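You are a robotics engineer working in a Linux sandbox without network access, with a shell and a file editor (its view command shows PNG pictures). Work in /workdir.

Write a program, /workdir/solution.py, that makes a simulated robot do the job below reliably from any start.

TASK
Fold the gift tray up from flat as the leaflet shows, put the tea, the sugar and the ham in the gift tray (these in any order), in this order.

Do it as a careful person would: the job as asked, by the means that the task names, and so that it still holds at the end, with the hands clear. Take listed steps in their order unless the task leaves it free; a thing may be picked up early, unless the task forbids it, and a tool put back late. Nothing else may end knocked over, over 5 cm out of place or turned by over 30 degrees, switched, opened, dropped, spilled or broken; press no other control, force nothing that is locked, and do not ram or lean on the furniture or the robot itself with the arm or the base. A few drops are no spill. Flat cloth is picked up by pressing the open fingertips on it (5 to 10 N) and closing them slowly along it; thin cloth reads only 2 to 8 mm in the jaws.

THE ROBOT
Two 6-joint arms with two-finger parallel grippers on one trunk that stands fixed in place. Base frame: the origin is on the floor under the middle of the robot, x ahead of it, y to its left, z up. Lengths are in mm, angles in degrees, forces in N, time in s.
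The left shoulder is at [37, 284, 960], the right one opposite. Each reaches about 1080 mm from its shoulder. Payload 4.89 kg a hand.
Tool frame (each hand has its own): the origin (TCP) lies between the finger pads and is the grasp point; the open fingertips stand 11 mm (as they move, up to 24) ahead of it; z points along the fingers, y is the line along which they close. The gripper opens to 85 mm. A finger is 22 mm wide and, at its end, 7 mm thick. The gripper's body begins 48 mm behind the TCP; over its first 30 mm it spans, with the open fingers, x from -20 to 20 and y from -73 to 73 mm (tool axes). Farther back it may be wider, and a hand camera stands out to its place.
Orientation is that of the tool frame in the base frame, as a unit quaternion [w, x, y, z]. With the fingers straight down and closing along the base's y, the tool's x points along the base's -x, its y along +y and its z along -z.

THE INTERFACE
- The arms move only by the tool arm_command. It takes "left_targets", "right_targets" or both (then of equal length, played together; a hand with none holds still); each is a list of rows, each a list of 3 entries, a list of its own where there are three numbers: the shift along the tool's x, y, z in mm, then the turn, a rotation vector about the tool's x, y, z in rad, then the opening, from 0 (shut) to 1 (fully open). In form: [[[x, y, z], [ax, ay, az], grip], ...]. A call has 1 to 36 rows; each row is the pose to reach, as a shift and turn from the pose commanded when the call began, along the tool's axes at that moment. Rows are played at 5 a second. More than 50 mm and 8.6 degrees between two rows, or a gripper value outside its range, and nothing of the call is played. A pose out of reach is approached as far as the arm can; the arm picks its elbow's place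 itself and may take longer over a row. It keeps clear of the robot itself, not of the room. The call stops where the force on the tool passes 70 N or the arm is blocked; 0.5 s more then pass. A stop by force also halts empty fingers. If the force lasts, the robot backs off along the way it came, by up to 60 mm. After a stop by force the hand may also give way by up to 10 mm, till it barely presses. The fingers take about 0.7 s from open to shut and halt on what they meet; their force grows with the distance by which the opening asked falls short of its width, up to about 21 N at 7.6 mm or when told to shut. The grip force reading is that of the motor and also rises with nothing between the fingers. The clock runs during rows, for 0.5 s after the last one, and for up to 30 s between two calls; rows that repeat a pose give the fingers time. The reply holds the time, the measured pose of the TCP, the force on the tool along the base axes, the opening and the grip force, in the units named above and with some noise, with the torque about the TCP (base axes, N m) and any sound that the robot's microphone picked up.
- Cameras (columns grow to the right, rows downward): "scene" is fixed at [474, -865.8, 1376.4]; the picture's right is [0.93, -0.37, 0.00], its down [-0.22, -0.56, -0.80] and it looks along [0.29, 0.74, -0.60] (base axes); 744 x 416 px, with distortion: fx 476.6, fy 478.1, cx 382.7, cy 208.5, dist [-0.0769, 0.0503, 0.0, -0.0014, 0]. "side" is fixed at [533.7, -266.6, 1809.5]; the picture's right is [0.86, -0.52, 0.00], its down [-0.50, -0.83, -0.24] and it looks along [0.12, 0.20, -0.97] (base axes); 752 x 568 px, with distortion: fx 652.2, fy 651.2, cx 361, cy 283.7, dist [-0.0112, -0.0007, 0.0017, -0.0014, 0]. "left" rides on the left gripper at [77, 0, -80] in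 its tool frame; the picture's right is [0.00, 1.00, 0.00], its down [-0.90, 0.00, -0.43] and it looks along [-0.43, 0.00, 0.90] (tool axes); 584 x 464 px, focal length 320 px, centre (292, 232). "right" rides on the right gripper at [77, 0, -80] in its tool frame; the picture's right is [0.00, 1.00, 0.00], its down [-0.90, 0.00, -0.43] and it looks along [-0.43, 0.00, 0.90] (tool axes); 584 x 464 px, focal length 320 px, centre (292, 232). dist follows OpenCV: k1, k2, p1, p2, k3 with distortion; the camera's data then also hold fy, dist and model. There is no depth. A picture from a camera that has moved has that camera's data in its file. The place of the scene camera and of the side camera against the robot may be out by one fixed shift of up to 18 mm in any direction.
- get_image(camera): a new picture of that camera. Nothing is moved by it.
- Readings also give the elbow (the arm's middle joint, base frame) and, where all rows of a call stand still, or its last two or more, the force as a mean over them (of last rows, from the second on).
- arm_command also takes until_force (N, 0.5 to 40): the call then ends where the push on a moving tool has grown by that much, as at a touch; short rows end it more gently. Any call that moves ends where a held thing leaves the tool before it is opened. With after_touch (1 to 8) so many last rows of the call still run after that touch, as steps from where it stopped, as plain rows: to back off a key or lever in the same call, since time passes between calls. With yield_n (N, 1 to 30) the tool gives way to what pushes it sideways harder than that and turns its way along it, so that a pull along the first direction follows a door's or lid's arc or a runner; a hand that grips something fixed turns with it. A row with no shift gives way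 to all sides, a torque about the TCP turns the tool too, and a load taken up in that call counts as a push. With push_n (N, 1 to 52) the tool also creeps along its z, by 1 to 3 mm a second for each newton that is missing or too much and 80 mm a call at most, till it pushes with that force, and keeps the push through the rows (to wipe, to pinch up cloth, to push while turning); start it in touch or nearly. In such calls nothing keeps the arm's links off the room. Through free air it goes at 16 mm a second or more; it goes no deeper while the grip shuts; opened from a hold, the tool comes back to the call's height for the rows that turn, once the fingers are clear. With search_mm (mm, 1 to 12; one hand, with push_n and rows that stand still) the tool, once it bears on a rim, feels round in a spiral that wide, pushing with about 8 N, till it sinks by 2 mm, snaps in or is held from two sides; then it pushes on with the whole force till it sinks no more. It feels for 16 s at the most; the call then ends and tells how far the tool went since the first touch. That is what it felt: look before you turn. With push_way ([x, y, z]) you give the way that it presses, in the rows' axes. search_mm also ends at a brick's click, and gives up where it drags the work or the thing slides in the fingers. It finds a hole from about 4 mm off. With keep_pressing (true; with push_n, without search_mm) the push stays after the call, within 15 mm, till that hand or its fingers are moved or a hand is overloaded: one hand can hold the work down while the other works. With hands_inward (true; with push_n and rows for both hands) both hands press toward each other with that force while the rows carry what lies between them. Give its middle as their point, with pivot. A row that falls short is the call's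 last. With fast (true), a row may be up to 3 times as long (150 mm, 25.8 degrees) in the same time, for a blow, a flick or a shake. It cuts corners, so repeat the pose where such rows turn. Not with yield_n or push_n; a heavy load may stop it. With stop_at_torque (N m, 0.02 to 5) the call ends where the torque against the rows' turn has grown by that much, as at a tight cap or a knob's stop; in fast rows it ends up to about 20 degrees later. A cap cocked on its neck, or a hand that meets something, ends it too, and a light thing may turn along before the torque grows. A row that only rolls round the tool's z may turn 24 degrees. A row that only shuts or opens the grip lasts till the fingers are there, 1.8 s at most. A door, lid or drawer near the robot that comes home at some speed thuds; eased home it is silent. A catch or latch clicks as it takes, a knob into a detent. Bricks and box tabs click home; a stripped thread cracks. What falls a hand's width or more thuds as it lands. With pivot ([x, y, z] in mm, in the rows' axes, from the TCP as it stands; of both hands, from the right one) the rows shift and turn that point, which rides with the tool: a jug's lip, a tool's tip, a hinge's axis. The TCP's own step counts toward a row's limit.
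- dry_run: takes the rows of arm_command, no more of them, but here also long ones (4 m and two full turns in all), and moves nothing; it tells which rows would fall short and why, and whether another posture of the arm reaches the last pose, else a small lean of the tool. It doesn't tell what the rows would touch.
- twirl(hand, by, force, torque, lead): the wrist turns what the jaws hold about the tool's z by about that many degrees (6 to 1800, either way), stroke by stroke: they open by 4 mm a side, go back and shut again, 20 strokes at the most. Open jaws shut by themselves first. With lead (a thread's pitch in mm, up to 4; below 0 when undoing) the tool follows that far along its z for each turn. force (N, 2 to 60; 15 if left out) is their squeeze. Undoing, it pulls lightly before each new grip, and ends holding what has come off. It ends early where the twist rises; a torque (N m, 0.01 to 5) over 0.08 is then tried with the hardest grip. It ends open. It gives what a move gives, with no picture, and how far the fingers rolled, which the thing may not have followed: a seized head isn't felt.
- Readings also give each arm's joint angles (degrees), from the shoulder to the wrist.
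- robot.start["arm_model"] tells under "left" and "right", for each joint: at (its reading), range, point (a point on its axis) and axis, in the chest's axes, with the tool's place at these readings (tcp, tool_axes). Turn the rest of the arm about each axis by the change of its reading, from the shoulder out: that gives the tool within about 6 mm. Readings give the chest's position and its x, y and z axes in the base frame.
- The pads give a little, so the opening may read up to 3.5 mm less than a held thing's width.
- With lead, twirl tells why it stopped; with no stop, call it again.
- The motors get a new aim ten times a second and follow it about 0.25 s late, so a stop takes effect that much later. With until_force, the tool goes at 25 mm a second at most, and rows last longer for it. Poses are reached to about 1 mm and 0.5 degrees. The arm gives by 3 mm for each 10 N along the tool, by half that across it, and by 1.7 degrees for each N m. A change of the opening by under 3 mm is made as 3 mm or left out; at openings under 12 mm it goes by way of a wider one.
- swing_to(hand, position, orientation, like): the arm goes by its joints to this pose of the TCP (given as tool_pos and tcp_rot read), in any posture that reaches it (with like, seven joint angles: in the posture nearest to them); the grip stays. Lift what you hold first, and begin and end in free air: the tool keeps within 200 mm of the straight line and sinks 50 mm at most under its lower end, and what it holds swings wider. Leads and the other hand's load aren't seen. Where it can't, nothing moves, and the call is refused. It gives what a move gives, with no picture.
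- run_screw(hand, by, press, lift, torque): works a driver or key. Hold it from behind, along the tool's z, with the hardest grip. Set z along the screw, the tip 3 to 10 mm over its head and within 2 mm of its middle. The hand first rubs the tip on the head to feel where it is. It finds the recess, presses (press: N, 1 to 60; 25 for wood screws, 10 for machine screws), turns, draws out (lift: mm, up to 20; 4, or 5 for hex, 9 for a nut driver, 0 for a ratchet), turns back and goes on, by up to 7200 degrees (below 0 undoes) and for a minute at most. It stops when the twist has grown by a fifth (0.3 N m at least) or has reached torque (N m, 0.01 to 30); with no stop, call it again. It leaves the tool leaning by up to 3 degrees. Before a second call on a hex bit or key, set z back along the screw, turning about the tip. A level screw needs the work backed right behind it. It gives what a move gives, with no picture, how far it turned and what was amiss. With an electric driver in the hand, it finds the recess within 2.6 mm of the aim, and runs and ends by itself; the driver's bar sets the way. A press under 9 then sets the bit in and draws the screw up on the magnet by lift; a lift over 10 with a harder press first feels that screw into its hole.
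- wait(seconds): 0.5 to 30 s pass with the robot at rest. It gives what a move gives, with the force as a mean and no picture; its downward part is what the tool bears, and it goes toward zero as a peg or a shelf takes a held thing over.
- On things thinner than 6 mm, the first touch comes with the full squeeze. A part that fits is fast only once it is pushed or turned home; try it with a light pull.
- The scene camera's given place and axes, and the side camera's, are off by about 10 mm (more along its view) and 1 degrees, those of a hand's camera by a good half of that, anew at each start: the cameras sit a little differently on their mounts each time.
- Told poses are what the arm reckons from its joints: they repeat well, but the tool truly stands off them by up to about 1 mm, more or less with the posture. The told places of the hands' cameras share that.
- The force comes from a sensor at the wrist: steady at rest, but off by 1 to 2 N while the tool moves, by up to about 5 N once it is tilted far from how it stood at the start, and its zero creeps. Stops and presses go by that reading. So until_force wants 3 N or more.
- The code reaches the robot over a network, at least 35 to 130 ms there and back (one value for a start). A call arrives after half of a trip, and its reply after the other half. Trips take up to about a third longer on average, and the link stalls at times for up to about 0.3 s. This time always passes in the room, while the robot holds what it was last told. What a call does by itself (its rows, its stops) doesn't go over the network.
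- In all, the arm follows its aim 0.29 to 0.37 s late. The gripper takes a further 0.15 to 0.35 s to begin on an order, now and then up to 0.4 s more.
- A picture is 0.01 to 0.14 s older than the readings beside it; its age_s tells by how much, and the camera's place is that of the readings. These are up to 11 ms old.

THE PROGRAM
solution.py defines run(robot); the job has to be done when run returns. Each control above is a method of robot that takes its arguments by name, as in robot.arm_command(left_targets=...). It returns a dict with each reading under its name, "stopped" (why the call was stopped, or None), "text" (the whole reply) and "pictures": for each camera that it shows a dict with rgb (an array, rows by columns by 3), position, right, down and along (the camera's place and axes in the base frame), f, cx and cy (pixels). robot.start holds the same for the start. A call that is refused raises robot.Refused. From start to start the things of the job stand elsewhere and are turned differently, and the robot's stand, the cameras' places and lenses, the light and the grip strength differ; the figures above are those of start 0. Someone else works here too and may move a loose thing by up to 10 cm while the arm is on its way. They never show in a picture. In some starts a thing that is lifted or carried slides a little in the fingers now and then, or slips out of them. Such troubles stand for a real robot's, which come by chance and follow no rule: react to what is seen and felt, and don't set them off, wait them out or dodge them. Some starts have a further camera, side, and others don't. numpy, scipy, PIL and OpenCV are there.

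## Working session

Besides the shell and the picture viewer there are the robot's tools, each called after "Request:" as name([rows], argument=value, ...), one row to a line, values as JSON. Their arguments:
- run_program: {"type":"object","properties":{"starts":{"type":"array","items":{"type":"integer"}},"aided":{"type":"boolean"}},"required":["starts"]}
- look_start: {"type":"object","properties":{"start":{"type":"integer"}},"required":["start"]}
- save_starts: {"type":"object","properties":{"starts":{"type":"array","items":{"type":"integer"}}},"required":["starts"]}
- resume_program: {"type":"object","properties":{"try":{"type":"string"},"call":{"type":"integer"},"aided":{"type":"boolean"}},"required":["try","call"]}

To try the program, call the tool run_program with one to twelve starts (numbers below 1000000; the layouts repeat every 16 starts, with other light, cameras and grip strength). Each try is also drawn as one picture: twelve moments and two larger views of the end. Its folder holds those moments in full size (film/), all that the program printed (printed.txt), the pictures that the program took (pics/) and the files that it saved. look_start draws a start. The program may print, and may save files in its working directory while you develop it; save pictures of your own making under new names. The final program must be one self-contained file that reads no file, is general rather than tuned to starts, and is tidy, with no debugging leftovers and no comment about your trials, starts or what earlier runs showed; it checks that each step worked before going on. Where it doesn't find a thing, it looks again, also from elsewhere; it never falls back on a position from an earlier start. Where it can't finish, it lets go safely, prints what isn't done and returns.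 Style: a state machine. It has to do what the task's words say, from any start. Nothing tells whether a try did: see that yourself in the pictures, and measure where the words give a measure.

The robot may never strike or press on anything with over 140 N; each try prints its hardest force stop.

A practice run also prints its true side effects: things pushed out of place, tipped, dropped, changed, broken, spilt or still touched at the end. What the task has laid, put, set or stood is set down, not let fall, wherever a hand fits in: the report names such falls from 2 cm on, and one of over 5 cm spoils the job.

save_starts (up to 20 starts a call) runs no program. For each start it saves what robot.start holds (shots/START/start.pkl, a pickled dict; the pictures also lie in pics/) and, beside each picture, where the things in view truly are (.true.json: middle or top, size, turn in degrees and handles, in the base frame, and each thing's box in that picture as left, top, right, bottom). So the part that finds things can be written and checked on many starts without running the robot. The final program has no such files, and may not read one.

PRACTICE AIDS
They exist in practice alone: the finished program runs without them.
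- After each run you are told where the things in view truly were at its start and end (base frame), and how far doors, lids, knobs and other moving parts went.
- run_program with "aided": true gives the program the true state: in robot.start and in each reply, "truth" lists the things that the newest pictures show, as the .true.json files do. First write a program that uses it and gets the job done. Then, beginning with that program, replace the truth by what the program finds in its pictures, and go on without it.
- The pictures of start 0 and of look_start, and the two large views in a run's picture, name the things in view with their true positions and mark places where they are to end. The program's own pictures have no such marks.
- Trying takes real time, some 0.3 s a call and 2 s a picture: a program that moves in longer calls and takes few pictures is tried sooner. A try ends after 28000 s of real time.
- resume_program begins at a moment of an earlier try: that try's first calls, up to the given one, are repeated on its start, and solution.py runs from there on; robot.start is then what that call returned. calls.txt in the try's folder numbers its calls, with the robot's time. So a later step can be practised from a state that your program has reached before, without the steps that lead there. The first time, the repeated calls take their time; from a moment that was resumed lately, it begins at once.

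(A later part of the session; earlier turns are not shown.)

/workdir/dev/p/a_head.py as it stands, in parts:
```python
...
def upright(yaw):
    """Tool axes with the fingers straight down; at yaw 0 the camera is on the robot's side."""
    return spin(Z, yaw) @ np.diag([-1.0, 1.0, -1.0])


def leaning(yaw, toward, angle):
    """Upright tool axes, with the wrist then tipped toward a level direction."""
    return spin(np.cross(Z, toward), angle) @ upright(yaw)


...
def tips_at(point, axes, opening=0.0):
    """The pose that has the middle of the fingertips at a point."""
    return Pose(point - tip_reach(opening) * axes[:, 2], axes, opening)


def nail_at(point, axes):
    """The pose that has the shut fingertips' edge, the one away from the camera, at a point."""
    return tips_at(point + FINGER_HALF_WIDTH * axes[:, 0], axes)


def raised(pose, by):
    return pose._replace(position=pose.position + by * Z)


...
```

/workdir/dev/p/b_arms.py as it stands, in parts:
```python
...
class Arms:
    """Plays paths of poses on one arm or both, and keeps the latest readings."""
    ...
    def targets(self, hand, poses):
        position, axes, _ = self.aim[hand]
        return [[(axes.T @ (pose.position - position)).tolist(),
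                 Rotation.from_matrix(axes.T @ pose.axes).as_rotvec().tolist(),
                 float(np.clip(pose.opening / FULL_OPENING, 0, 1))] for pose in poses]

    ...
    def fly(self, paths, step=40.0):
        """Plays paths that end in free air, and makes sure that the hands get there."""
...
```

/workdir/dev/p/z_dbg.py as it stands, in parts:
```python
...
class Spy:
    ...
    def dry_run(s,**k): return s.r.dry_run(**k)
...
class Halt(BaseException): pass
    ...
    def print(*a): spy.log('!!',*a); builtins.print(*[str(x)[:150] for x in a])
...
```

```bash
cd /workdir; sed -n 1,330p dev/p/d_job.py
```

```text
# -------------------------------------------------------------------------------- the job

TRAVEL_HEIGHT = 135.0      # of the fingertips over the table
OVERHANG_INSET = 85.0      # of the tray's middle from the edge, while a flap overhangs
TURNING_INSET = 110.0
PACKING_INSET = 135.0
END_YAW = 35.0             # turns an end flap out over the edge
CREASE_ANGLE = 152.0       # card springs back to about three fifths of its fold
EAR_CREASE_ANGLE = 152.0
MAX_VISITS = {"inspect": 80, "pack": 12, "carry": 14, "clear": 10}
USUAL_MAX_VISITS = 6


def clearance(tray, point):
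    """How far a point lies outside the flat blank's outline."""
    u, v = tray.local(point)
    return -cv2.pointPolygonTest(BLANK_OUTLINE.astype(np.float32), (float(u), float(v)), True)


def radius(name):
    length, width, _ = GOODS[name].size
    return length / 2 if length == width else np.hypot(length, width) / 2


def distance(a, b):
    return np.linalg.norm((a - b)[:2])


class Job:
    """The state machine: each state is a method that returns the name of the next one."""

    def __init__(self, robot):
        self.robot = robot
        self.arms = Arms(robot)
        self.mount = {}
        self.height = None
        self.edge = None
        self.bench_u = None
        self.survey_pictures = []
        self.tray = None
        self.folds = None
        self.move = None
        self.end = None
        self.locked = set()
        self.goods = {}
        self.packed = set()
        self.holding = None
        self.visits = Counter()

    def run(self, state="survey"):
        while state != "done":
            self.visits[state] += 1
            if self.visits[state] > MAX_VISITS.get(state, USUAL_MAX_VISITS):
                print(f"Giving up at the step '{state}'.")
                break
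            try:
                state = getattr(self, state)()
            except (Setback, self.robot.Refused) as trouble:
                print(f"Setback at the step '{state}': {trouble}")
                self.let_go()
                state = "survey" if self.tray is None else "calibrate" if len(self.mount) < 2 else "inspect"
        self.let_go()
        self.report(state == "done")

    def report(self, finished):
        if finished:
            print("The gift tray is folded, and the tea, the sugar and the ham are in it.")
            return
        if len(self.locked) < 2:
            print("Not done: the gift tray isn't fully folded.")
        for name in GOODS:
            if name not in self.packed:
                print(f"Not done: the {name} isn't in the gift tray.")

    # ---- getting about

    def lift_clear(self, *hands):
        rise = {hand: self.height + TRAVEL_HEIGHT - self.arms.tips(hand)[2] for hand in hands}
        paths = {hand: [raised(self.arms.aim[hand], by)] for hand, by in rise.items() if by > 5}
        if paths:
            self.arms.fly(paths, step=25.0)

    def travel(self, **goals):
        """Takes hands up, across and down to poses in free air."""
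        self.lift_clear(*goals)
        paths = {}
        for hand, goal in goals.items():
            now = self.arms.aim[hand]
            tips = goal.position + tip_reach(goal.opening) * goal.axes[:, 2]
            over = raised(goal, max(0.0, self.height + TRAVEL_HEIGHT - tips[2]))
            paths[hand] = [over, goal] if over.position[2] > goal.position[2] else [goal]
            if abs(yaw_of(now) - yaw_of(goal)) > 120:
                halfway = Pose((now.position + over.position) / 2, upright(0), goal.opening)
                paths[hand].insert(0, halfway)
        self.arms.fly(paths)

    def withdraw(self, *hands):
        """Takes hands out of the way, each to its own side."""
        goals = {}
        for hand in hands:
            y = SIDE[hand] * max(SIDE[hand] * self.tray.origin[1] + 340, 260)
            goal = tips_at(np.array([max(self.edge.origin[0], 500), y, self.height + 190]), upright(0))
            if distance(self.arms.position(hand), goal.position) > 60 or self.arms.tips(hand)[2] < self.height + 120:
                goals[hand] = goal
        if goals:
            self.travel(**goals)

    def let_go(self):
        """Sets down or releases whatever is held, and takes both hands clear."""
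        try:
            for hand in HANDS:
                self.arms.take_aim_from_readings(hand)
                aim = self.arms.aim[hand]
                if self.holding == hand:
                    self.arms.touch(hand, raised(aim, self.height - self.arms.tips(hand)[2] + 2))
                if self.arms.width(hand) > 1.5:
                    self.arms.set_opening(hand, min(self.arms.width(hand) + 12, FULL_OPENING))
            self.holding = None
            if self.tray is not None:
                self.lift_clear(*HANDS)
                self.withdraw(*HANDS)
        except (Setback, self.robot.Refused) as trouble:
            print(f"The hands couldn't get fully clear: {trouble}")

    def nearer_hand(self, point):
        return min(HANDS, key=lambda hand: distance(point, ARM_BASE[hand]))

    # ---- looking

    def picture(self, hand):
        data = self.robot.get_image(camera=hand)["pictures"][hand]
        return Picture(data, self.mount.get(hand, np.zeros(6)))

    def look_at(self, hand, point, height, yaw):
        """A picture from that height, with the point in the half that the fingers leave free."""
        axes = upright(yaw)
        camera = point + height * (Z + 0.18 * axes[:, 0])
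        self.travel(**{hand: within_reach(hand, Pose(camera - axes @ CAMERA_OFFSET, axes, 0.0), point)})
        return self.picture(hand)

    def see_tray(self, hand, picture):
        if len(self.locked) == 2:
            return follow_folded_tray(picture, self.tray)
        return find_tray(picture, self.tray.origin, 1.0 if hand in self.mount else 3.0)

    def look_at_tray(self):
        """Finds the tray from straight above, following it if it has been moved."""
        for attempt in range(5):
            hand = self.nearer_hand(self.tray.origin)
            self.withdraw(OTHER[hand])
            picture = self.look_at(hand, self.tray.origin, 330, self.tray.yaw)
            expected, found = self.tray, self.see_tray(hand, picture)
            if found is None:
                self.scan(wide=attempt > 0)
                middle = find_card(self.survey_pictures, self.table_grid(4.0))
                found = expected if middle is None else Frame(middle, 0.0)
            elif found.near(expected, 18, 12):
                self.tray = found
                return picture
            self.tray = found
        raise Setback("the tray isn't to be seen")

    def table_grid(self, cell):
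        return Grid([750.0, 0.0, self.height], 750, cell)

    def scan(self, wide=False):
        """Pictures of the whole table from high up."""
        if self.height is not None:
            self.lift_clear(*HANDS)
        spots = [(500, 230), (690, 250)] + [(600, 480), (480, 150)] * wide
        self.survey_pictures = []
        for x, y in spots:
            self.arms.fly({hand: [Pose(np.array([x, SIDE[hand] * y, 1130.0]), upright(0), 0.0)]
                           for hand in HANDS})
            self.survey_pictures += [self.picture(hand) for hand in HANDS]

    def note_goods(self, pictures, grid, names=tuple(GOODS)):
        """Updates the places of those goods that show on the table; returns their names."""
        seen = set()
        for name in names:
            found = [item for picture in pictures for item in find_goods(picture, name, grid)
                     if self.edge.local(item[1].origin)[1] < 0]
            if found:
                self.goods[name] = min(found, key=lambda item: item[0])[1]
                seen.add(name)
        return seen

    # ---- states: getting ready

    def survey(self):
        """Finds the table, its front edge, the blank and the goods."""
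        self.scan(wide=self.visits["survey"] > 1)
        self.height = table_height(self.survey_pictures)
        if self.height is None:
            raise Setback("no blank is to be seen")
        middle = find_card(self.survey_pictures, self.table_grid(4.0))
        self.edge = find_edge(self.survey_pictures, self.table_grid(3.0))
        if middle is None or self.edge is None:
            raise Setback("the blank or the table's edge isn't to be seen")
        self.tray = Frame(middle, 0.0)
        return "calibrate"

    def calibrate(self):
        """Feels the table's height, and measures the hand cameras' mounts on the blank."""
        self.look_at_tray()
        first = self.nearer_hand(self.tray.origin)
        if not self.mount:
            self.feel_height(first)
        for hand in (first, OTHER[first]):
            if hand in self.mount:
                continue
            self.withdraw(OTHER[hand])
            views = []
            for height, yaw in ((330, 0), (240, -70), (210, 0), (240, 70)):
                picture = self.look_at(hand, self.tray.origin, height, yaw)
                frame = self.see_tray(hand, picture)
                if frame is not None:
                    views.append((picture, trace_gold(picture, frame, 4)))
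            mount = fit_mount(views, self.tray) if len(views) >= 3 else None
            if mount is None:
                raise Setback("the views of the blank disagree")
            self.mount[hand] = mount
        self.scan()
        self.edge = find_edge(self.survey_pictures, self.table_grid(3.0)) or self.edge
        if len(self.note_goods(self.survey_pictures, self.table_grid(2.0))) < len(GOODS):
            self.scan(wide=True)
            self.note_goods(self.survey_pictures, self.table_grid(2.0))
        return "inspect"

    def feel_height(self, hand):
        spot = self.tray.origin
        pose = within_reach(hand, tips_at(spot, upright(0)), spot)
        self.travel(**{hand: raised(pose, 40)})
        if not self.arms.touch(hand, raised(pose, -6)) and not self.arms.touch(hand, raised(pose, -22)):
            raise Setback("the table isn't felt where it was seen")
        self.height = self.arms.tips(hand)[2] - CARD
        for frame in (self.tray, self.edge):
            frame.origin[2] = self.height

    def bench(self, inset, yaw=0.0):
        """The place at the table's edge where the tray is worked on."""
        return Frame(self.edge.at(self.bench_u, -inset), self.edge.yaw + yaw)

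    def sweep(self):
        """The frames that the blank still has to pass through."""
        frames = [self.bench(inset, yaw) for inset in (OVERHANG_INSET, TURNING_INSET) for yaw in range(0, 180, 10)]
        goal = frames[-1].origin
        return frames + [self.tray.toward(goal, share, 0.0) for share in np.linspace(0, 1, 12)]

    def in_the_way(self):
        frames = self.sweep()
        return [name for name, good in self.goods.items()
                if min(clearance(frame, good.origin) for frame in frames)
                < min(radius(name) + 12, clearance(self.tray, good.origin) - 2)]

    def choose_bench(self):
        """Picks the place along the edge from which the fewest goods have to be moved."""
        costs = {}
        for self.bench_u in range(-60, 61, 10):
            costs[self.bench_u] = 100 * len(self.in_the_way()) + abs(self.bench_u)
        self.bench_u = min(costs, key=costs.get)

    def inspect(self):
        """Measures the tray's place and folds, and chooses what to do next."""
        picture = self.look_at_tray()
        self.folds = walls, ears, ends = measure_folds(picture, self.tray)
        self.locked = {end for end in self.locked if ends[end][0] == "rolled"}
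        if len(self.locked) == 2:
            return self.next_packing_step(picture)
        self.note_goods([picture], Grid(self.tray.origin, 330, 1.5))
        if self.bench_u is None:
            self.choose_bench()

        ears_out = [key for key, angle in ears.items() if angle < 40]
        uncreased = [side for side in (FRONT, BACK)
                     if walls[side] < (78 if len(ears_out) == 4 else 45)]
        if uncreased:
            if self.in_the_way():
                return "clear"
            bench = self.bench(OVERHANG_INSET)
            if max(walls.values()) < 45:
                return "long_wall" if self.lies_at(bench) else "slide"
            if uncreased[0] == BACK:
                return self.by_way_of(bench, "long_wall", half_turn=True)
            return self.by_way_of(bench, "long_wall")
        if ears_out:
            self.end = ears_out[0][0]
            return self.by_way_of(self.bench(OVERHANG_INSET), "ears")
        for self.end in (1, -1):
            if ends[self.end][0] == "flat":
                return self.by_way_of(self.bench(OVERHANG_INSET, self.end * END_YAW), "outer_wall")
        self.end = next(end for end in (1, -1) if end not in self.locked)
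        if ends[self.end][0] == "rolled":
            return "seat"
        return self.by_way_of(self.bench(PACKING_INSET), "roll")

    def lies_at(self, goal):
        u, v = goal.local(self.tray.origin)
        return abs(u) < 25 and abs(v) < 9 and abs(wrap(self.tray.yaw - goal.yaw, 180)) < 5

    def by_way_of(self, goal, state, half_turn=False):
        """That state if the tray lies at the goal, else the state that carries it there."""
        if self.lies_at(goal) and not half_turn:
            return state
        turn = wrap(goal.yaw - self.tray.yaw, 180)
        self.move = goal, turn - half_turn * np.copysign(180, turn)
        return "carry"

    def clear(self):
        """Sets one of the goods aside, out of the blank's way."""
        name = self.in_the_way()[0]
        hand = self.locate(name)
        if name in self.in_the_way():
            spot = self.free_spot(name, hand)
            grip = self.pick_up(name, hand)
            goal = within_reach(hand, grip._replace(position=grip.position + spot - self.goods[name].origin),
                                spot, grip.axes[:, 1])
            self.bring(name, hand, [raised(goal, 35)])
            self.set_down(name, hand, goal)
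            self.goods[name] = Frame(spot, self.goods[name].yaw)
        return "inspect"

    def free_spot(self, name, hand):
        """The nearest bare piece of table that the blank won't sweep."""
        grid = self.table_grid(5.0)
        here = self.goods[name].origin
        bare = np.any([is_table(picture.sample(grid.points)) for picture in self.survey_pictures], axis=0)
        bare |= np.linalg.norm(grid.points - here, axis=-1) < radius(name) + 25
        bare = cv2.morphologyEx(bare.astype(np.uint8), cv2.MORPH_CLOSE, disc(2))
        spots = grid.points[::3, ::3][cv2.erode(bare, disc((radius(name) + 35) / grid.cell))[::3, ::3] > 0]
```

```bash
cd /workdir; sed -n 330,650p dev/p/d_job.py
```

```text
        spots = grid.points[::3, ::3][cv2.erode(bare, disc((radius(name) + 35) / grid.cell))[::3, ::3] > 0]
        frames = self.sweep()
        others = [good.origin for other, good in self.goods.items() if other != name]
        for spot in sorted(spots, key=lambda spot: distance(spot, here)):
            if (420 < distance(spot, ARM_BASE[hand]) < 860
                    and all(distance(spot, other) > 120 for other in others)
                    and all(clearance(frame, spot) > radius(name) + 35 for frame in frames)):
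                return spot
        raise Setback(f"there is no free place for the {name}")

    def slide(self):
        """Slides and turns the flat blank to the table's edge, under both hands' fingertips."""
        tray, goal = self.tray, self.bench(OVERHANG_INSET)
        turn = wrap(goal.yaw - tray.yaw, 180)
        line = Frame(tray.origin, goal.yaw - turn / 2)
        poses = {}
        for hand in HANDS:
            spot = line.at(105 * SIDE[hand], 0, CARD)
            poses[hand] = tips_at(spot, leaning(line.yaw, SIDE[hand] * line.U + line.V / 2, 12))
        self.withdraw(*HANDS)
        self.travel(**{hand: raised(pose, 35) for hand, pose in poses.items()})
        for hand, pose in poses.items():
            self.touch_card(hand, pose)
        self.arms.play({hand: [self.arms.aim[hand]] * 3 for hand in HANDS}, push_n=12, keep_pressing=True)
        turning = self.bench(TURNING_INSET).origin if abs(turn) > 15 else goal.origin
        stages = [(turning, angle) for angle in np.linspace(0, turn, 2 + int(abs(turn) / 5))] + [(goal.origin, turn)]
        paths = {}
        for hand in HANDS:
            turned = [(place, swung(self.arms.aim[hand], tray.origin, spin(Z, angle))) for place, angle in stages]
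            paths[hand] = [pose._replace(position=pose.position + place - tray.origin) for place, pose in turned]
        self.arms.play(paths, step=12.0, turn=5.0, push_n=12, keep_pressing=True)
        self.tray = goal
        self.lift_clear(*HANDS)
        return "inspect"

    def touch_card(self, hand, pose):
        """Comes down on flat card, and checks that it is met at the right height."""
        if not self.arms.touch(hand, raised(pose, -6)) or abs(self.arms.position(hand)[2] - pose.position[2]) > 6:
            raise Setback("the card isn't felt where it was seen")

    def carry(self):
        """Takes the tray by a standing long wall, and slides it to the chosen place and yaw."""
        tray, (goal, turn) = self.tray, self.move
        walls = self.folds.walls
        side = min((side for side in (BACK, FRONT) if walls[side] > 45), key=walls.get)
        yaw = min((tray.yaw - 90, tray.yaw + 90), key=lambda yaw: max(abs(yaw), abs(yaw + turn)))
        hand = self.nearer_hand(tray.origin)
        grip = tips_at(tray.at(0, side * (BASE_V + 1), 27), upright(yaw))
        self.withdraw(OTHER[hand])
        self.travel(**{hand: raised(grip, 45)._replace(opening=45.0)})
        if self.arms.go(hand, [grip._replace(opening=45.0)], step=5.0, until_force=4):
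            raise Setback("the fingers met the wall's edge")
        self.arms.set_opening(hand, 0.0)
        if not 1.0 < self.arms.width(hand) < 6.0:
            raise Setback("the wall isn't between the fingers")
        path = []
        for share in np.linspace(0, 1, 3 + int(abs(turn) / 6))[1:]:
            pose = swung(grip, tray.origin, spin(Z, share * turn))
            path.append(pose._replace(position=pose.position + share * (goal.origin - tray.origin) + 0.5 * Z))
        self.tray = goal
        self.arms.go(hand, path, step=15.0)
        self.arms.set_opening(hand, 40.0)
        return "inspect"

    # ---- states: folding

    def hold_base(self, worker):
        """Has the other hand press the base down, and the worker look where the tray then lies."""
        holder, tray = OTHER[worker], self.tray
        self.withdraw(worker)
        pose = tips_at(tray.at(52 * SIDE[holder], -8, CARD), leaning(tray.yaw, SIDE[holder] * tray.U, 9))
        self.travel(**{holder: raised(pose, 75)})
        self.touch_card(holder, pose)
        self.arms.press(holder, 25)
        found = self.see_tray(worker, self.look_at(worker, tray.at(85 * SIDE[worker], 0), 280, tray.yaw))
        if found is None or not found.near(tray, 8, 4):
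            raise Setback("the tray has moved")
        self.tray = found
        return found

    def get_under(self, hand, outside, under):
        """Brings the fingertips down beside an overhanging flap, and in below it."""
        self.travel(**{hand: raised(outside, 50)})
        if self.arms.go(hand, [outside], step=5.0, until_force=8):
            raise Setback("something is in the way at the table's edge")
        self.arms.go(hand, [under], step=15.0)

    def long_wall(self):
        """Lifts the overhanging long wall, and creases it far enough to stay upright."""
        hand = "left"
        tray = self.hold_base(hand)

        def nail(v, z, lean=45):
            return nail_at(tray.at(60 * SIDE[hand], v, z), leaning(tray.yaw, tray.V, lean))

        def behind_wall(angle):
            lean, reach = np.interp(angle, [96, 135], [45, 18]), np.interp(angle, [96, 130], [42, 47])
            return nail(BASE_V + reach * cos(angle) + CARD / 2 * sin(angle),
                        CARD / 2 + reach * sin(angle) - CARD / 2 * cos(angle), lean)

        def felt_angle():
            point = self.arms.tips(hand) - FINGER_HALF_WIDTH * self.arms.axes(hand)[:, 0]
            return bearing([tray.local(point)[1] - BASE_V, point[2] - self.height - CARD / 2]) - 2

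        self.get_under(hand, nail(150, -20), nail(108, -20))
        self.arms.go(hand, [behind_wall(angle) for angle in range(0, 151, 10)], step=7.0)
        for angle in range(156, 181, 3):
            self.arms.go(hand, [behind_wall(angle)] * 2)
            if felt_angle() > CREASE_ANGLE - 2 or np.linalg.norm(self.arms.force(hand)) > 30:
                break
        self.arms.wait(8)
        self.arms.go(hand, [behind_wall(angle) for angle in range(150, 74, -15)] + [nail(110, 70, 30)], step=15.0)
        return "inspect"

    def ears(self):
        """Folds the ears of one end in, well past square, so that they stay about square."""
        end, hand = self.end, HAND[self.end]
        tray = self.hold_base(hand)
        axes = leaning(tray.yaw, end * tray.U, 5)

        def behind_ear(side, angle, gap=14.0, height=22.0):
            return tips_at(tray.at(end * (EAR_U + 38 * cos(angle) + gap * sin(angle)),
                                   side * (BASE_V + 2 - 38 * sin(angle) + gap * cos(angle)), height), axes)

        for side in (FRONT, BACK):
            if self.folds.ears[end, side] < 40:
                self.travel(**{hand: behind_ear(side, -40, gap=28.0)})
                self.arms.go(hand, [behind_ear(side, angle) for angle in np.linspace(-30, EAR_CREASE_ANGLE, 14)],
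                             step=9.0)
                self.arms.wait(6)
                self.arms.go(hand, [behind_ear(side, angle) for angle in (125, 100, 75, 55)], step=15.0)
        return "inspect"

    def outer_wall(self):
        """Lifts the overhanging end flap till its outer wall stands against the ears."""
        end, hand = self.end, HAND[self.end]
        tray = self.hold_base(hand)
        axes = leaning(tray.yaw - 90 * end, end * tray.U, 40)

        def nail(u, z):
            return nail_at(tray.at(end * u, 25, z), axes)

        def behind_flap(angle):
            return nail(BASE_U + 100 * cos(angle) + CARD / 2 * sin(angle),
                        CARD / 2 + 100 * sin(angle) - CARD / 2 * cos(angle))

        self.get_under(hand, nail(255, -20), nail(208, -20))
        self.arms.go(hand, [behind_flap(angle) for angle in [*range(0, 101, 10), *[100] * 6]], step=9.0)
        self.arms.go(hand, [behind_flap(angle) for angle in range(90, 29, -15)] + [nail(250, 60)], step=15.0)
        return "inspect"

    def roll(self):
        """Rolls an end flap over the ears and pinches it shut, till its tabs catch."""
        end, hand = self.end, HAND[self.end]
        tray = self.hold_base(hand)

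        def astride(u, z, opening=70.0):
            """The inner finger's pad is at u, the other finger farther out."""
            return tips_at(tray.at(end * (u + opening / 2), 0, z), upright(tray.yaw), opening)

        self.arms.clicks = 0
        self.travel(**{hand: astride(235, 55)})
        self.arms.go(hand, [astride(120 + 117 * cos(angle), 117 * sin(angle) - 15) for angle in range(40, 91, 10)],
                     step=10.0)
        self.arms.go(hand, [astride(105 + 40 * cos(angle) + 2 * sin(angle), 58 + 40 * sin(angle) - 2 * cos(angle))
                            for angle in range(100, 176, 15)], step=6.0)
        # A well creased wall top is what later pushes the tabs into the slots.
        creasing = [(65, 55, 65), (66, 47, 55), (70, 40, 48), (75, 33, 40)]
        self.arms.go(hand, [astride(*point) for point in creasing for _ in range(3)], step=4.0)
        self.arms.wait(6)
        # The fingers rise a little as they shut, which lets the tabs ride over the base.
        closing = [(82, 26, 31), (86, 18, 26), (91, 17, 20), (95, 19, 16), (98, 21, 12), (104.5, 22, 0), (104.5, 16, 0)]
        self.arms.go(hand, [astride(*point) for point in closing for _ in range(3)], step=4.0)
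        self.arms.set_opening(hand, 25.0)
        self.arms.fly({hand: [astride(92, 80, 25.0)]}, step=20.0)
        self.press_tabs(hand, [0], 22)
        return "inspect"

    def seat(self):
        """Presses a rolled end down once more, over each of its tabs."""
        hand = HAND[self.end]
        self.hold_base(hand)
        self.press_tabs(hand, [30, -30], 30)
        return "inspect"

    def press_tabs(self, hand, places, force):
        """Presses on the double wall; it is locked if its tabs click or it sinks to its full depth."""
        for v in places:
            seated = tips_at(self.tray.at(self.end * 102, v, WALL + CARD / 2), upright(self.tray.yaw))
            self.arms.fly({hand: [raised(seated, 22)]})
            if not self.arms.touch(hand, raised(seated, -3)) or self.arms.position(hand)[2] > seated.position[2] + 7:
                raise Setback("the end wall hasn't stayed rolled")
            self.arms.press(hand, force, rows=6)
            sunk = self.arms.position(hand)[2] < seated.position[2] + 1.2
            self.arms.fly({hand: [raised(seated, 22)]})
        if sunk or self.arms.clicks >= 2:
            self.locked.add(self.end)

    # ---- states: packing

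    def next_packing_step(self, picture):
        self.packed |= {name for name in GOODS if shows_in_tray(picture, name, self.tray)}
        return "done" if len(self.packed) == len(GOODS) else "pack"

    def in_tray(self, point):
        u, v = self.tray.local(point)
        return abs(u) < GOLD_U - 8 and abs(v) < GOLD_V - 8

    def pack(self):
        """Puts the next of the goods in its place in the tray."""
        name = next(name for name in GOODS if name not in self.packed)
        hand = self.locate(name)
        if self.in_tray(self.goods[name].origin):
            self.packed.add(name)
            return "inspect"
        grip = self.pick_up(name, hand)
        good = self.goods[name]
        u, v = GOODS[name].place

        def at_place(v):
            pose = swung(grip, good.origin, spin(Z, self.tray.yaw - bearing(grip.axes[:, 1]) + 90))
            return pose._replace(position=pose.position + self.tray.at(u, v, CARD) - good.origin)

        over = raised(at_place(0), 70)
        share = max(0.0, 1 - 190 / distance(grip.position, over.position))
        near = raised(grip._replace(position=grip.position + share * (at_place(0).position - grip.position)), 35)
        self.bring(name, hand, [near, raised(near, 35), over])
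        found = self.see_tray(hand, self.picture(hand))
        self.tray = found or self.tray
        self.bring(name, hand, [raised(at_place(v), 70)])
        self.set_down(name, hand, at_place(v))
        self.goods[name] = Frame(self.tray.at(u, v), 0.0)
        return "inspect"

    def locate(self, name):
        """Finds one of the goods from close by; returns the hand that is over it."""
        for attempt in range(5):
            if name in self.goods:
                expected = self.goods[name]
                hand = self.nearer_hand(expected.origin)
                self.withdraw(OTHER[hand])
                picture = self.look_at(hand, expected.origin, 250, 0.0)
                if self.note_goods([picture], Grid(expected.origin, 220, 1.0), [name]):
                    if distance(self.goods[name].origin, expected.origin) < 30:
                        return hand
                    continue
            self.scan(wide=attempt > 0)
            self.note_goods(self.survey_pictures, self.table_grid(2.0), [name])
        raise Setback(f"the {name} isn't to be seen")

    def grip_pose(self, name, hand):
        good, kind = self.goods[name], GOODS[name]
        length, width, _ = kind.size
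        if length == width:
            others = [other.origin for other in self.goods.values() if other is not good]

            def crowding(yaw):
                fingers = [Frame(good.origin, yaw).at(side * 45, 0) for side in (1, -1)]
                room = min([distance(finger, other) for finger in fingers for other in others] + [85])
                return abs(yaw) / 20 - room

            yaw = min(range(-75, 91, 15), key=crowding)
        else:
            yaw = wrap(good.yaw + 90 * (kind.span == width), 180)
        pose = tips_at(good.origin + 6 * Z, upright(yaw), kind.span)
        return within_reach(hand, pose, good.origin + 6 * Z, pose.axes[:, 1])

    def pick_up(self, name, hand):
        """Grips one of the goods and lifts it a little; returns the pose in which it was taken."""
        width = GOODS[name].span
        opening = min(width + 24, FULL_OPENING)
        for _ in range(3):
            expected = self.goods[name]
            hover = raised(self.grip_pose(name, hand), 40)._replace(opening=opening)
            if distance(self.arms.position(hand), hover.position) > 15 or self.arms.tips(hand)[2] > self.height + 80:
                self.travel(**{hand: hover})
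            if not self.note_goods([self.picture(hand)], Grid(expected.origin, 160, 1.0), [name]):
                raise Setback(f"the {name} is no longer there")
            if self.goods[name].near(expected, 12, 12 if GOODS[name].size[0] != GOODS[name].size[1] else 180):
                break
        else:
            raise Setback(f"the {name} doesn't lie still")
        grip = self.grip_pose(name, hand)
        self.arms.go(hand, [raised(grip, 30)._replace(opening=opening)])
        if self.arms.go(hand, [grip._replace(opening=opening)], step=4.0, until_force=4):
            raise Setback(f"the fingers met something beside the {name}")
        self.arms.set_opening(hand, width - 6)
        grip = grip._replace(opening=width - 6)
        self.holding = hand
        self.bring(name, hand, [raised(grip, 35)])
        return grip

    def bring(self, name, hand, path):
        """Moves what is held along a path, checking the hold before and after."""
        for poses in ([], path):
            if poses:
                self.arms.go(hand, poses, step=25.0, turn=6.0)
            if abs(self.arms.width(hand) - GOODS[name].span + 1) > 4:
                self.holding = None
                raise Setback(f"the {name} isn't held")

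    def set_down(self, name, hand, pose):
        if not self.arms.touch(hand, raised(pose, -5), force=3.5):
            raise Setback(f"the {name} met no ground")
        if self.arms.position(hand)[2] > pose.position[2] + 12:
            raise Setback(f"the {name} met something on the way down")
        self.arms.set_opening(hand, GOODS[name].span + 7)
        self.holding = None
        self.lift_clear(hand)


def run(robot):
    Job(robot).run()
```

```bash
cd /workdir; cat dev/p/z_dbg.py dev/p/x_dry.py dev/p/y_res.py dev/mk.sh dev/res.sh dev/st.sh dev/lg.sh dev/load.py dev/tf.py dev/mont.py; ls; ls tries 2>/dev/null | tail -20
```

```text
# ======== development only ========
import pickle, traceback, builtins
np.set_printoptions(precision=1, suppress=True, linewidth=220)
class Spy:
    def __init__(s,r):
        s.r=r; s.start=r.start; s.Refused=r.Refused; s.n=0; s.truth={}; s.f=open('log.txt','w'); s.last=r.start; s.note(r.start); s.pics=[]
    def note(s,rep):
        for t in rep.get('truth') or []: s.truth[t['name']]=t
    def log(s,*a): builtins.print(*a,file=s.f,flush=True)
    def angles(s):
        if 'gift tray' not in s.truth: return ''
        g=lambda n:('%.0f'%s.truth['gift tray '+n]['now']) if 'gift tray '+n in s.truth else '?'
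        T=s.truth['gift tray']
        return ' '.join(['w',g('back wall'),g('front wall'),*[f"|{e[0]} e {g(e+' back ear')} {g(e+' front ear')} o {g(e+' outer wall')} {g(e+' wall top')} {g(e+' inner wall')}" for e in HANDS],'|',*['%.0f'%v for v in T['centre']],str(T['yaw']),str(T['tilt'] or '')])
    def call(s,name,**k):
        rep=getattr(s.r,name)(**k); s.n+=1; s.note(rep)
        if name!='get_image':
            s.last=rep
            hs=[h for h in HANDS if h+'_targets' in k]
            extra=[l for l in rep['text'].splitlines() if l.startswith('heard')]
            s.log(f"    {s.n} t{rep['t']:.0f}",*[f"{h[0]}{len(k[h+'_targets'])} {np.array(rep[h+'_tool_pos'])} F{np.array(rep[h+'_ft_force'])} w{rep[h+'_width']}" for h in hs],*[f'{a}={b}' for a,b in k.items() if a in('until_force','push_n')],(rep['stopped'] or '')[:90],*extra,s.angles())
        else:
            s.log(f"    {s.n} picture {k['camera']}"); s.pics.append((s.n,k['camera'],{a:b for a,b in rep['pictures'][k['camera']].items() if a!='rgb'},dict(s.truth)))
        return rep
    def arm_command(s,**k): return s.call('arm_command',**k)
    def get_image(s,**k): return s.call('get_image',**k)
    def wait(s,**k): return s.call('wait',**k)
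    def dry_run(s,**k): return s.r.dry_run(**k)
STOP_AT=None
class Halt(BaseException): pass
def spy_states(job,spy):
    for name in ('survey','calibrate','inspect','clear','slide','carry','long_wall','ears','outer_wall','roll','reroll','seat','pack'):
        if not hasattr(job,name): continue
        def w(f=getattr(job,name),name=name):
            pass
            spy.log(f'>> {name} (after call {spy.n})')
            saved[spy.n]=(name,freeze({k:v for k,v in job.__dict__.items() if k not in('robot','arms','survey_pictures') and not callable(v)}),freeze(job.arms.aim))
            if name==STOP_AT: raise Halt()
            r=f()
            if name in('inspect','calibrate','survey'):
                F=job.folds
                spy.log(f'== {name}: tray',job.tray.origin,round(job.tray.yaw,1),'edge',round(job.edge.origin[0]),round(job.edge.yaw,1),'u',job.bench_u,
                        '' if F is None else f'w {list(F.walls.values())} e {list(F.ears.values())} {[(v[0],v[1][0]) for v in F.ends.values()]}',{n:(g.origin[:2].round().tolist(),round(g.yaw)) for n,g in job.goods.items()} if name=='calibrate' or len(job.locked)==2 else '',job.mount if name=='calibrate' else '','->',r,'\n      truth',spy.angles())
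            return r
        setattr(job,name,w)
saved={}
def freeze(v):
    if isinstance(v,Frame): return ('#F',v.origin.tolist(),float(v.yaw))
    if isinstance(v,Pose): return ('#P',*[freeze(x) for x in v])
    if isinstance(v,Folds): return ('#O',*[freeze(x) for x in v])
    if isinstance(v,np.ndarray): return ('#A',v.tolist())
    if isinstance(v,Counter): return ('#C',dict(v))
    if isinstance(v,dict): return {k:freeze(x) for k,x in v.items()}
    if isinstance(v,(list,tuple)): return type(v)(freeze(x) for x in v)
    if isinstance(v,np.generic): return v.item()
    return v
def thaw(v):
    if isinstance(v,tuple) and v and isinstance(v[0],str) and v[0][0]=='#':
        return {'#F':lambda:Frame(v[1],v[2]),'#P':lambda:Pose(*map(thaw,v[1:])),'#O':lambda:Folds(*map(thaw,v[1:])),'#A':lambda:np.array(v[1]),'#C':lambda:Counter(v[1])}[v[0]]()
    if isinstance(v,dict): return {k:thaw(x) for k,x in v.items()}
    if isinstance(v,(list,tuple)): return type(v)(thaw(x) for x in v)
    return v
RESUME=None
def tweak(job): pass
def run(robot):
    global print
    spy=Spy(robot)
    def print(*a): spy.log('!!',*a); builtins.print(*[str(x)[:150] for x in a])
    job=Job(spy); state='survey'
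    if RESUME:
        spy.n,state,d,aim=RESUME; job.__dict__.update(thaw(d)); job.arms.aim=thaw(aim) if aim else job.arms.aim
        job.visits[state]-=1
    state=tweak(job) or state
    spy_states(job,spy)
    try: job.run(state)
    except Halt: pass
    except Exception: spy.log(traceback.format_exc()); raise
    finally:
        pickle.dump((spy.pics,job.mount,job.height),open('pics.pkl','wb')); open('states.txt','w').write(repr(saved))
def tweak(job):
    r=job.robot; A=job.arms
    tray=job.tray
    def dry(hand,poses,label):
        rep=r.dry_run(**{hand+'_targets':A.targets(hand,poses)})
        builtins.print(label,'->',rep['text'][:600].replace('\n',' | '))
    job.hold_base('left'); tray=job.tray
    for lean in (45,35,25,15):
        def nail(v,z): return nail_at(tray.at(60,v,z),leaning(tray.yaw,tray.V,lean))
        dry('left',[nail(150,30),nail(150,-20),nail(108,-20)],f'lean {lean}')
    builtins.print(A.reply['text'])
    builtins.print(r.start.get('arm_model'))
    return "done"
RESUME=(67, 'long_wall', {'mount': {'left': ('#A', [-0.34732598979703116, 3.4552501818743364, -1.1458108966128044, -0.18002413707461948, -0.27561102292895096, 0.034471583733506846]), 'right': ('#A', [-1.6028886234362956, 4.626274896110899, -7.086308903156357, -0.589381291832668, -0.12880199160757827, 0.13397653470105775])}, 'height': 740.1000473999052, 'edge': ('#F', [408.71138396524964, 0.0, 740.1000473999052], -0.20451607323297902), 'bench_u': 0, 'tray': ('#F', [496.2481685044018, -0.26358720068248775, 740.1000473999052], 2.577579936063117), 'folds': ('#O', {1: 6, -1: 0}, {(1, 1): 0, (1, -1): 0, (-1, 1): 0, (-1, -1): 0}, {1: ('flat', (0, 0, 0)), -1: ('flat', (0, 0, 0))}), 'move': None, 'end': None, 'locked': set(), 'goods': {'tea': ('#F', [657.9742160529659, 264.90610920211117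, 740.1000473999052], -12.094757080078125), 'ham': ('#F', [543.7559695740246, -452.26614458870097, 740.1000473999052], -45.0), 'sugar': ('#F', [638.4907188070307, -467.442262289171, 740.1000473999052], 40.60129928588867)}, 'packed': set(), 'holding': None, 'visits': ('#C', {'survey': 1, 'calibrate': 1, 'inspect': 3, 'slide': 2, 'long_wall': 1})}, {'left': ('#P', ('#A', [500.0, 339.6965949419416, 953.8000473999052]), ('#A', [[-0.9999999999999999, 2.6837244522778656e-19, -2.0923401204473285e-21], [-2.6837244522778656e-19, 0.9999999999999999, -2.6333973316869215e-21], [-2.0923401204473285e-21, 2.6333973316869215e-21, -1.0]]), 0.0), 'right': ('#P', ('#A', [511.3107303434471, -0.36622775243282035, 990.1000473999052]), ('#A', [[-0.9999936294171297, 0.0035694712712751576, -7.464470761386431e-19], [0.0035694712712751584, 0.9999936294171297, -1.0582271652881509e-17], [-2.293677262730717e-18, -1.5716488136310084e-17, -1.0]]), 0.0)})
#!/bin/bash
cd /workdir/dev/p; cat a_head.py b_arms.py c_eyes.py d_job.py "$@" > /workdir/solution.py; python3 -m py_compile /workdir/solution.py
#!/bin/bash
# res.sh TRY CALL [extra files]  : dev build that resumes at a saved state
cd /workdir; t=$1; c=$2; shift; shift
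python3 - <<P
d=eval(open('runs/$t/states.txt').read())
open('dev/p/y_res.py','w').write('RESUME='+repr(($c,*d[$c]))+'\n')
print(d[$c][0])
P
dev/mk.sh z_dbg.py y_res.py "$@"
#!/bin/bash
# st.sh TRY : states of a try
grep -vE "^    |^>> inspect" /workdir/runs/$1/log.txt | sed -E "s/edge [0-9]+ -?[0-9.]+ u -?[0-9]+ w/w/; s/ 7[34][0-9]\.[0-9]\]/]/; s/[(')]//g" | cut -c1-${2:-200}
#!/bin/bash
# lg.sh TRY FROM TO : calls of a try, short
awk -v a=$2 -v b=$3 '$1>=a && $1<=b' /workdir/runs/$1/log.txt | grep -E "^    [0-9]" | sed -E 's/stopped in row ([0-9]+) \([a-z]+ hand\): the force on the tool changed by as much as was asked; the ?c?/TOUCH\1/' | cut -c1-${4:-210}
"offline helpers: the program's parts as a module, and the pictures of a try"
import pickle,glob,json,os,sys,numpy as np
from PIL import Image
src=''.join(open('/workdir/dev/p/'+f).read() for f in ('a_head.py','b_arms.py','c_eyes.py','d_job.py'))
exec(src)
np.set_printoptions(precision=1,suppress=True,linewidth=200)
def try_pictures(t):
    pics,mount,h=pickle.load(open(f'/workdir/runs/{t}/pics.pkl','rb'))
    files=[f for f in sorted(glob.glob(f'/workdir/runs/{t}/pics/*.png'),key=lambda f:int(os.path.basename(f).split('_')[0])) if f.endswith(('left.png','right.png')) and not os.path.basename(f).startswith('000')]
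    files=files[len(files)-len(pics):]
    out=[]
    for (n,cam,d,truth),f in zip(pics,files):
        assert cam in os.path.basename(f),(n,cam,f)
        d=dict(d); d['rgb']=np.array(Image.open(f).convert('RGB'))
        try: out.append((n,cam,Picture(d,mount.get(cam,np.zeros(6))),truth,f))
        except Setback: pass
    return out,h
def true_folds(truth):
    g=lambda n:truth['gift tray '+n]['now'] if 'gift tray '+n in truth else np.nan
    return 'w %.0f %.0f'%(g('back wall'),g('front wall'))+''.join(' |%s e %.0f %.0f o %.0f %.0f %.0f'%(e[0],g(e+' back ear'),g(e+' front ear'),g(e+' outer wall'),g(e+' wall top'),g(e+' inner wall')) for e in HANDS)
import sys,time; sys.path.insert(0,'/workdir/dev')
from load import *
import re
for t in sys.argv[1:]:
    P,h=try_pictures(t)
    log=open(f'/workdir/runs/{t}/log.txt').read().splitlines()
    ns=set()
    for k,l in enumerate(log):
        if l.startswith('== inspect'):
            j=k
            while ' picture ' not in log[j]: j-=1
            ns.add(int(log[j].split()[0]))
    for n,cam,p,truth,f in P:
        if n not in ns: continue
        mid=p.position+np.array([60,0,0]); mid[2]=h
        fr=find_tray(p,mid)
        if fr is None: print(n,'none'); continue
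        t0=time.time(); F=measure_folds(p,fr)
        print(n,list(F.walls.values()),list(F.ears.values()),[(v[0],v[1][0]) for v in F.ends.values()],'   ',true_folds(truth) if truth else '','%.1fs'%(time.time()-t0))
import sys,glob
from PIL import Image,ImageDraw
def mont(files,out='/workdir/v/m.png',n=3,W=584,crop=None):
    ims=[Image.open(f).convert('RGB') for f in files]
    if crop: ims=[i.crop(crop) for i in ims]
    ims=[i.resize((W,int(i.height*W/i.width)),Image.LANCZOS) for i in ims]
    H=max(i.height for i in ims); n=min(n,len(ims))
    M=Image.new('RGB',(W*n,H*((len(ims)+n-1)//n)))
    for k,(i,f) in enumerate(zip(ims,files)):
        ImageDraw.Draw(i).text((4,4),'/'.join(f.split('/')[-3::2]),fill='yellow'); M.paste(i,((k%n)*W,(k//n)*H))
    M.save(out)
if __name__=='__main__':
    mont(sys.argv[3:],n=int(sys.argv[1]),W=int(sys.argv[2]))
__pycache__
dev
pics
runs
shots
solution.py
start0
tab.py
v
```

```bash
cd /workdir; ls runs/028_start8 runs/028_start8/film; dev/st.sh 028_start8 170 | grep -v "truth" | head -60; ls v | head -30
```

```text
runs/028_start8:
calls.txt
film
film.png
log.txt
pics
pics.pkl
printed.txt
solution.py
states.txt

runs/028_start8/film:
00_0s.png
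01_38s.png
02_62s.png
03_98s.png
04_141s.png
05_205s.png
06_257s.png
07_366s.png
08_506s.png
09_659s.png
10_735s.png
11_841s.png
>> survey after call 0
== survey: tray [ 821.  -195.4 ] 0.0 edge 558 -0.3 u None    -> calibrate 
>> calibrate after call 6
== calibrate: tray [ 824.6 -196.1 ] -13.0 edge 560 -0.5 u None  {tea: [801.0, 188.0], -8, ham: [622.0, -343.0], 0, sugar: [652.0, -235.0], 0} {right: array[-2.8,  2. , -3
== inspect: tray [ 822.3 -198.6 ] -13.0 w [0, 0] e [0, 0, 0, 0] [flat, 0, flat, 0]   -> clear 
>> clear after call 46
== inspect: tray [ 822.1 -198.7 ] -13.0 w [0, 0] e [0, 0, 0, 0] [flat, 0, flat, 0]   -> clear 
>> clear after call 64
== inspect: tray [ 822.5 -198.5 ] -13.0 w [0, 0] e [0, 0, 0, 0] [flat, 0, flat, 0]   -> slide 
>> slide after call 78
== inspect: tray [664.8  14.9] -1.5 w [4, 0] e [0, 0, 0, 0] [flat, 0, flat, 0]   -> slide 
>> slide after call 92
== inspect: tray [647.   28.2] -1.2 w [4, 0] e [0, 0, 0, 0] [flat, 0, flat, 0]   -> long_wall 
>> long_wall after call 103
== inspect: tray [653.5  28.5] -4.3 w [90, 0] e [-24, 0, -24, 0] [flat, 0, flat, 0]   -> carry 
>> carry after call 127
== inspect: tray [645.5  31.2] -1.2 w [8, 92] e [56, -24, 56, -20] [flat, 0, flat, 0]   -> long_wall 
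>> long_wall after call 135
== inspect: tray [651.9  31.5] -4.3 w [90, 90] e [-24, -20, -24, -20] [flat, 0, flat, 0]   -> ears 
>> ears after call 158
== inspect: tray [652.3  31.8] -4.3 w [86, 86] e [88, 88, 120, -20] [flat, 0, flat, 0]   -> ears 
>> ears after call 180
== inspect: tray [652.   31.9] -4.3 w [86, 86] e [88, 88, 120, 88] [flat, 0, flat, 0]   -> carry 
>> carry after call 196
== inspect: tray [645.7  30.5] 33.5 w [86, 92] e [88, 88, 120, 88] [flat, 0, flat, 0]   -> outer_wall 
>> outer_wall after call 204
== inspect: tray [646.   30.5] 33.6 w [86, 92] e [88, 88, 120, 88] [raised, 45, flat, 0]   -> carry 
>> carry after call 221
== inspect: tray [643.1  27.7] -36.0 w [92, 92] e [88, 88, -24, 88] [raised, 45, flat, 0]   -> carry 
>> carry after call 229
== inspect: tray [646.   31. ] -1.4 w [92, 92] e [88, 88, -24, 88] [raised, 45, flat, 0]   -> ears 
>> ears after call 237
== inspect: tray [646.4  31. ] -1.5 w [86, 92] e [88, 88, 88, 88] [raised, 45, flat, 0]   -> carry 
>> carry after call 254
== inspect: tray [643.5  27.5] -36.6 w [92, 92] e [88, 88, 88, 88] [raised, 45, flat, 0]   -> outer_wall 
>> outer_wall after call 262
== inspect: tray [643.8  27.5] -36.6 w [92, 92] e [88, 88, 88, 88] [raised, 45, raised, 45]   -> carry 
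>> carry after call 280
== inspect: tray [696.6  30.1] -1.1 w [92, 92] e [88, 88, 88, 88] [raised, 45, raised, 45]   -> roll 
>> roll after call 288
== inspect: tray [696.5  30.7] -1.0 w [98, 92] e [76, 80, 84, 88] [rolled, 90, raised, 45]   -> roll 
>> roll after call 317
== inspect: tray [695.6  31.6] -1.1 w [100, 92] e [76, 80, 72, 76] [rolled, 90, rolled, 90] {tea: [845.0, 301.0], -8, ham: [622.0, -343.0], 0, sugar: [645.0, -465.0], -4}
>> pack after call 342
== inspect: tray [695.6  31.7] -1.1 w [100, 92] e [76, 80, 72, 76] [rolled, 90, rolled, 90] {tea: [696.0, 69.0], 0, ham: [622.0, -343.0], 0, sugar: [645.0, -465.0], -4}  
>> pack after call 359
== inspect: tray [695.6  31.7] -1.2 w [100, 92] e [76, 80, 72, 76] [rolled, 90, rolled, 90] {tea: [696.0, 69.0], 0, ham: [668.0, -4.0], 0, sugar: [645.0, -465.0], -4}  ->
>> pack after call 379
== inspect: tray [695.9  31.5] -1.1 w [100, 92] e [76, 80, 72, 76] [rolled, 90, rolled, 90] {tea: [696.0, 69.0], 0, ham: [668.0, -4.0], 0, sugar: [726.0, -2.0], 0}  -> do
!! The gift tray is folded, and the tea, the sugar and the ham are in it.
a.png
b.png
m.png
scene0.png
scene1.png
side0.png
side1.png
```

View /workdir/start0/pics/000_side.png

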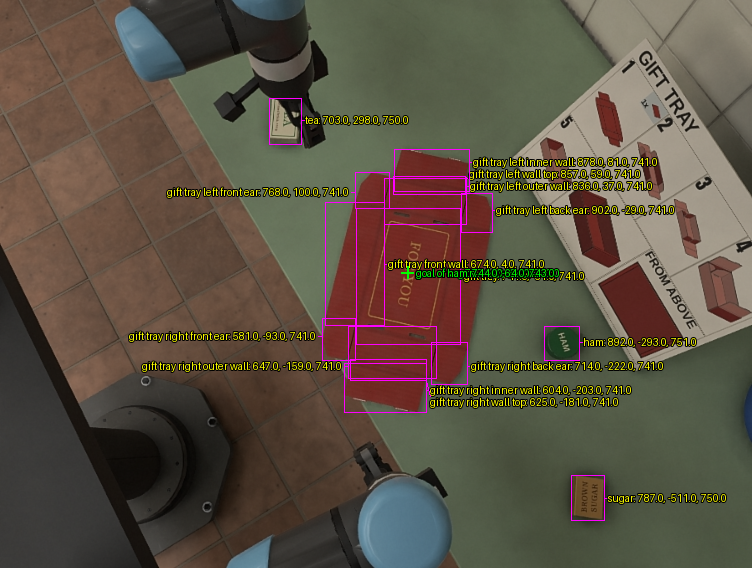

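```bash
cd /workdir; cat > dev/p/x_map.py <<'E'
def run(robot):
    A=Arms(robot)
    hand='left'
    A.fly({'right':[tips_at(np.array([520,-380,950.]),upright(0))],'left':[tips_at(np.array([520,150,930.]),upright(0))]})
    why={}
    def ok(pose):
        rep=robot.dry_run(**{hand+'_targets':A.targets(hand,[raised(pose,120),pose])})
        good='every row is in reach' in rep['text']
        return good,rep['text']
    for label,ax,z in (('up z22',upright(0),762),('up yaw90 z27',upright(90),767),('up yaw-90 z27',upright(-90),767),('lean20 z-30',leaning(0,-X,20),710),('lean30 z-25',leaning(0,-X,30),715),('lean38 z-22',leaning(0,-X,38),718)):
        out=[];last=''
        for y in (-100,0,60,120,180,240,300):
            lo,hi=200,520
            for _ in range(5):
                m=(lo+hi)/2
                g,t=ok(nail_at(np.array([m,y,z]),ax))
                if g: hi=m
                else: lo=m; last=t
            out.append(f'{y}:{hi:.0f}')
            why[label,y]=last
        print(label,' '.join(out))
    open('why.txt','w').write('\n'.join(f'{k} {v}'.replace('\n',' ') for k,v in why.items()))
    import pickle; pickle.dump(robot.start['arm_model'],open('arm.pkl','wb'))
E
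dev/mk.sh x_map.py
```

```text
(no output)
```

Request:
run_program(starts=[12], aided=true)

```text
start 12: the program ran to its end; ended at 15 s after 211 calls; force stops 0; side effects: none; picture: runs/030_start12/film.png
truly, at the start (base frame, mm): gift tray middle [563.0, 30.0, 741.0], turned 131.0 degrees; tea middle [655.0, 265.0, 750.0], turned -101.0 degrees; gift tray inside top [560.0, 28.0, 743.0], turned 131.0 degrees; sugar middle [641.0, -466.0, 750.0], turned 132.0 degrees; ham middle [546.0, -450.0, 751.0], turned 121.0 degrees; gift tray right front ear middle [545.0, 193.0, 741.0], turned to 0.0 degrees (shut 90.0, open 0.0); gift tray front wall middle [634.0, 92.0, 741.0], turned to 0.0 degrees (shut 90.0, open 0.0); gift tray right outer wall middle [474.0, 133.0, 741.0], turned to 0.0 degrees (shut 90.0, open 0.0); gift tray left back ear middle [581.0, -132.0, 741.0], turned to 0.0 degrees (shut 90.0, open 0.0); gift tray right wall top middle [454.0, 156.0, 741.0], turned to 0.0 degrees (shut 90.0, open 0.0); gift tray right inner wall middle [434.0, 179.0, 741.0], turned to 0.0 degrees (shut 90.0, open 0.0); gift tray left front ear middle [721.0, -11.0, 741.0], turned to 0.0 degrees (shut 90.0, open 0.0); gift tray right back ear middle [405.0, 71.0, 741.0], turned to 0.0 degrees (shut 90.0, open 0.0); gift tray back wall middle [492.0, -31.0, 741.0], turned to 0.0 degrees (shut 90.0, open 0.0); gift tray left inner wall middle [692.0, -119.0, 741.0], turned to 0.0 degrees (shut 90.0, open 0.0); gift tray left wall top middle [672.0, -96.0, 741.0], turned to 0.0 degrees (shut 90.0, open 0.0)
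truly, at the end (base frame, mm): gift tray middle [563.0, 30.0, 741.0], turned 131.0 degrees; tea middle [655.0, 265.0, 750.0], turned -101.0 degrees; gift tray inside top [560.0, 28.0, 743.0], turned 131.0 degrees; sugar middle [641.0, -466.0, 750.0], turned 132.0 degrees; ham middle [546.0, -450.0, 751.0], turned 121.0 degrees; gift tray right outer wall middle [474.0, 133.0, 741.0], turned to 0.0 degrees (shut 90.0, open 0.0); gift tray right front ear middle [545.0, 193.0, 741.0], turned to 0.0 degrees (shut 90.0, open 0.0); gift tray right wall top middle [454.0, 156.0, 741.0], turned to 0.0 degrees (shut 90.0, open 0.0); gift tray right inner wall middle [434.0, 179.0, 741.0], turned to 0.0 degrees (shut 90.0, open 0.0); gift tray front wall middle [634.0, 92.0, 741.0], turned to 0.0 degrees (shut 90.0, open 0.0); gift tray right back ear middle [405.0, 71.0, 741.0], turned to 0.0 degrees (shut 90.0, open 0.0); gift tray back wall middle [492.0, -31.0, 741.0], turned to 0.0 degrees (shut 90.0, open 0.0); gift tray left front ear middle [721.0, -11.0, 741.0], turned to 0.0 degrees (shut 90.0, open 0.0); gift tray left outer wall middle [652.0, -73.0, 741.0], turned to 0.0 degrees (shut 90.0, open 0.0); gift tray left back ear middle [581.0, -132.0, 741.0], turned to 0.0 degrees (shut 90.0, open 0.0); gift tray left wall top middle [672.0, -96.0, 741.0], turned to 0.0 degrees (shut 90.0, open 0.0)
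truly, parts that move: gift tray right front ear turns from 90 (shut) to 0 (open) degrees: 0 at the start, 0 to 0 on the way, 0 at the end; gift tray front wall turns from 90 (shut) to 0 (open) degrees: 0 at the start, 0 to 0 on the way, 0 at the end; gift tray right outer wall turns from 90 (shut) to 0 (open) degrees: 0 at the start, 0 to 0 on the way, 0 at the end; gift tray left back ear turns from 90 (shut) to 0 (open) degrees: 0 at the start, 0 to 0 on the way, 0 at the end; gift tray right wall top turns from 90 (shut) to 0 (open) degrees: 0 at the start, 0 to 0 on the way, 0 at the end; gift tray right inner wall turns from 90 (shut) to 0 (open) degrees: 0 at the start, 0 to 0 on the way, 0 at the end; gift tray left front ear turns from 90 (shut) to 0 (open) degrees: 0 at the start, 0 to 0 on the way, 0 at the end; gift tray right back ear turns from 90 (shut) to 0 (open) degrees: 0 at the start, 0 to 0 on the way, 0 at the end
up z22 -100:210 0:210 60:210 120:210 180:210 240:280 300:320
up yaw90 z27 -100:210 0:210 60:210 120:210 180:210 240:250 300:300
up yaw-90 z27 -100:210 0:210 60:210 120:210 180:210 240:270 300:310
lean20 z-30 -100:310 0:310 60:310 120:310 180:310 240:380 300:420
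lean30 z-25 -100:330 0:330 60:330 120:330 180:340 240:410 300:450
lean38 z-22 -100:330 0:330 60:330 120:330 180:380 240:440 300:490
```

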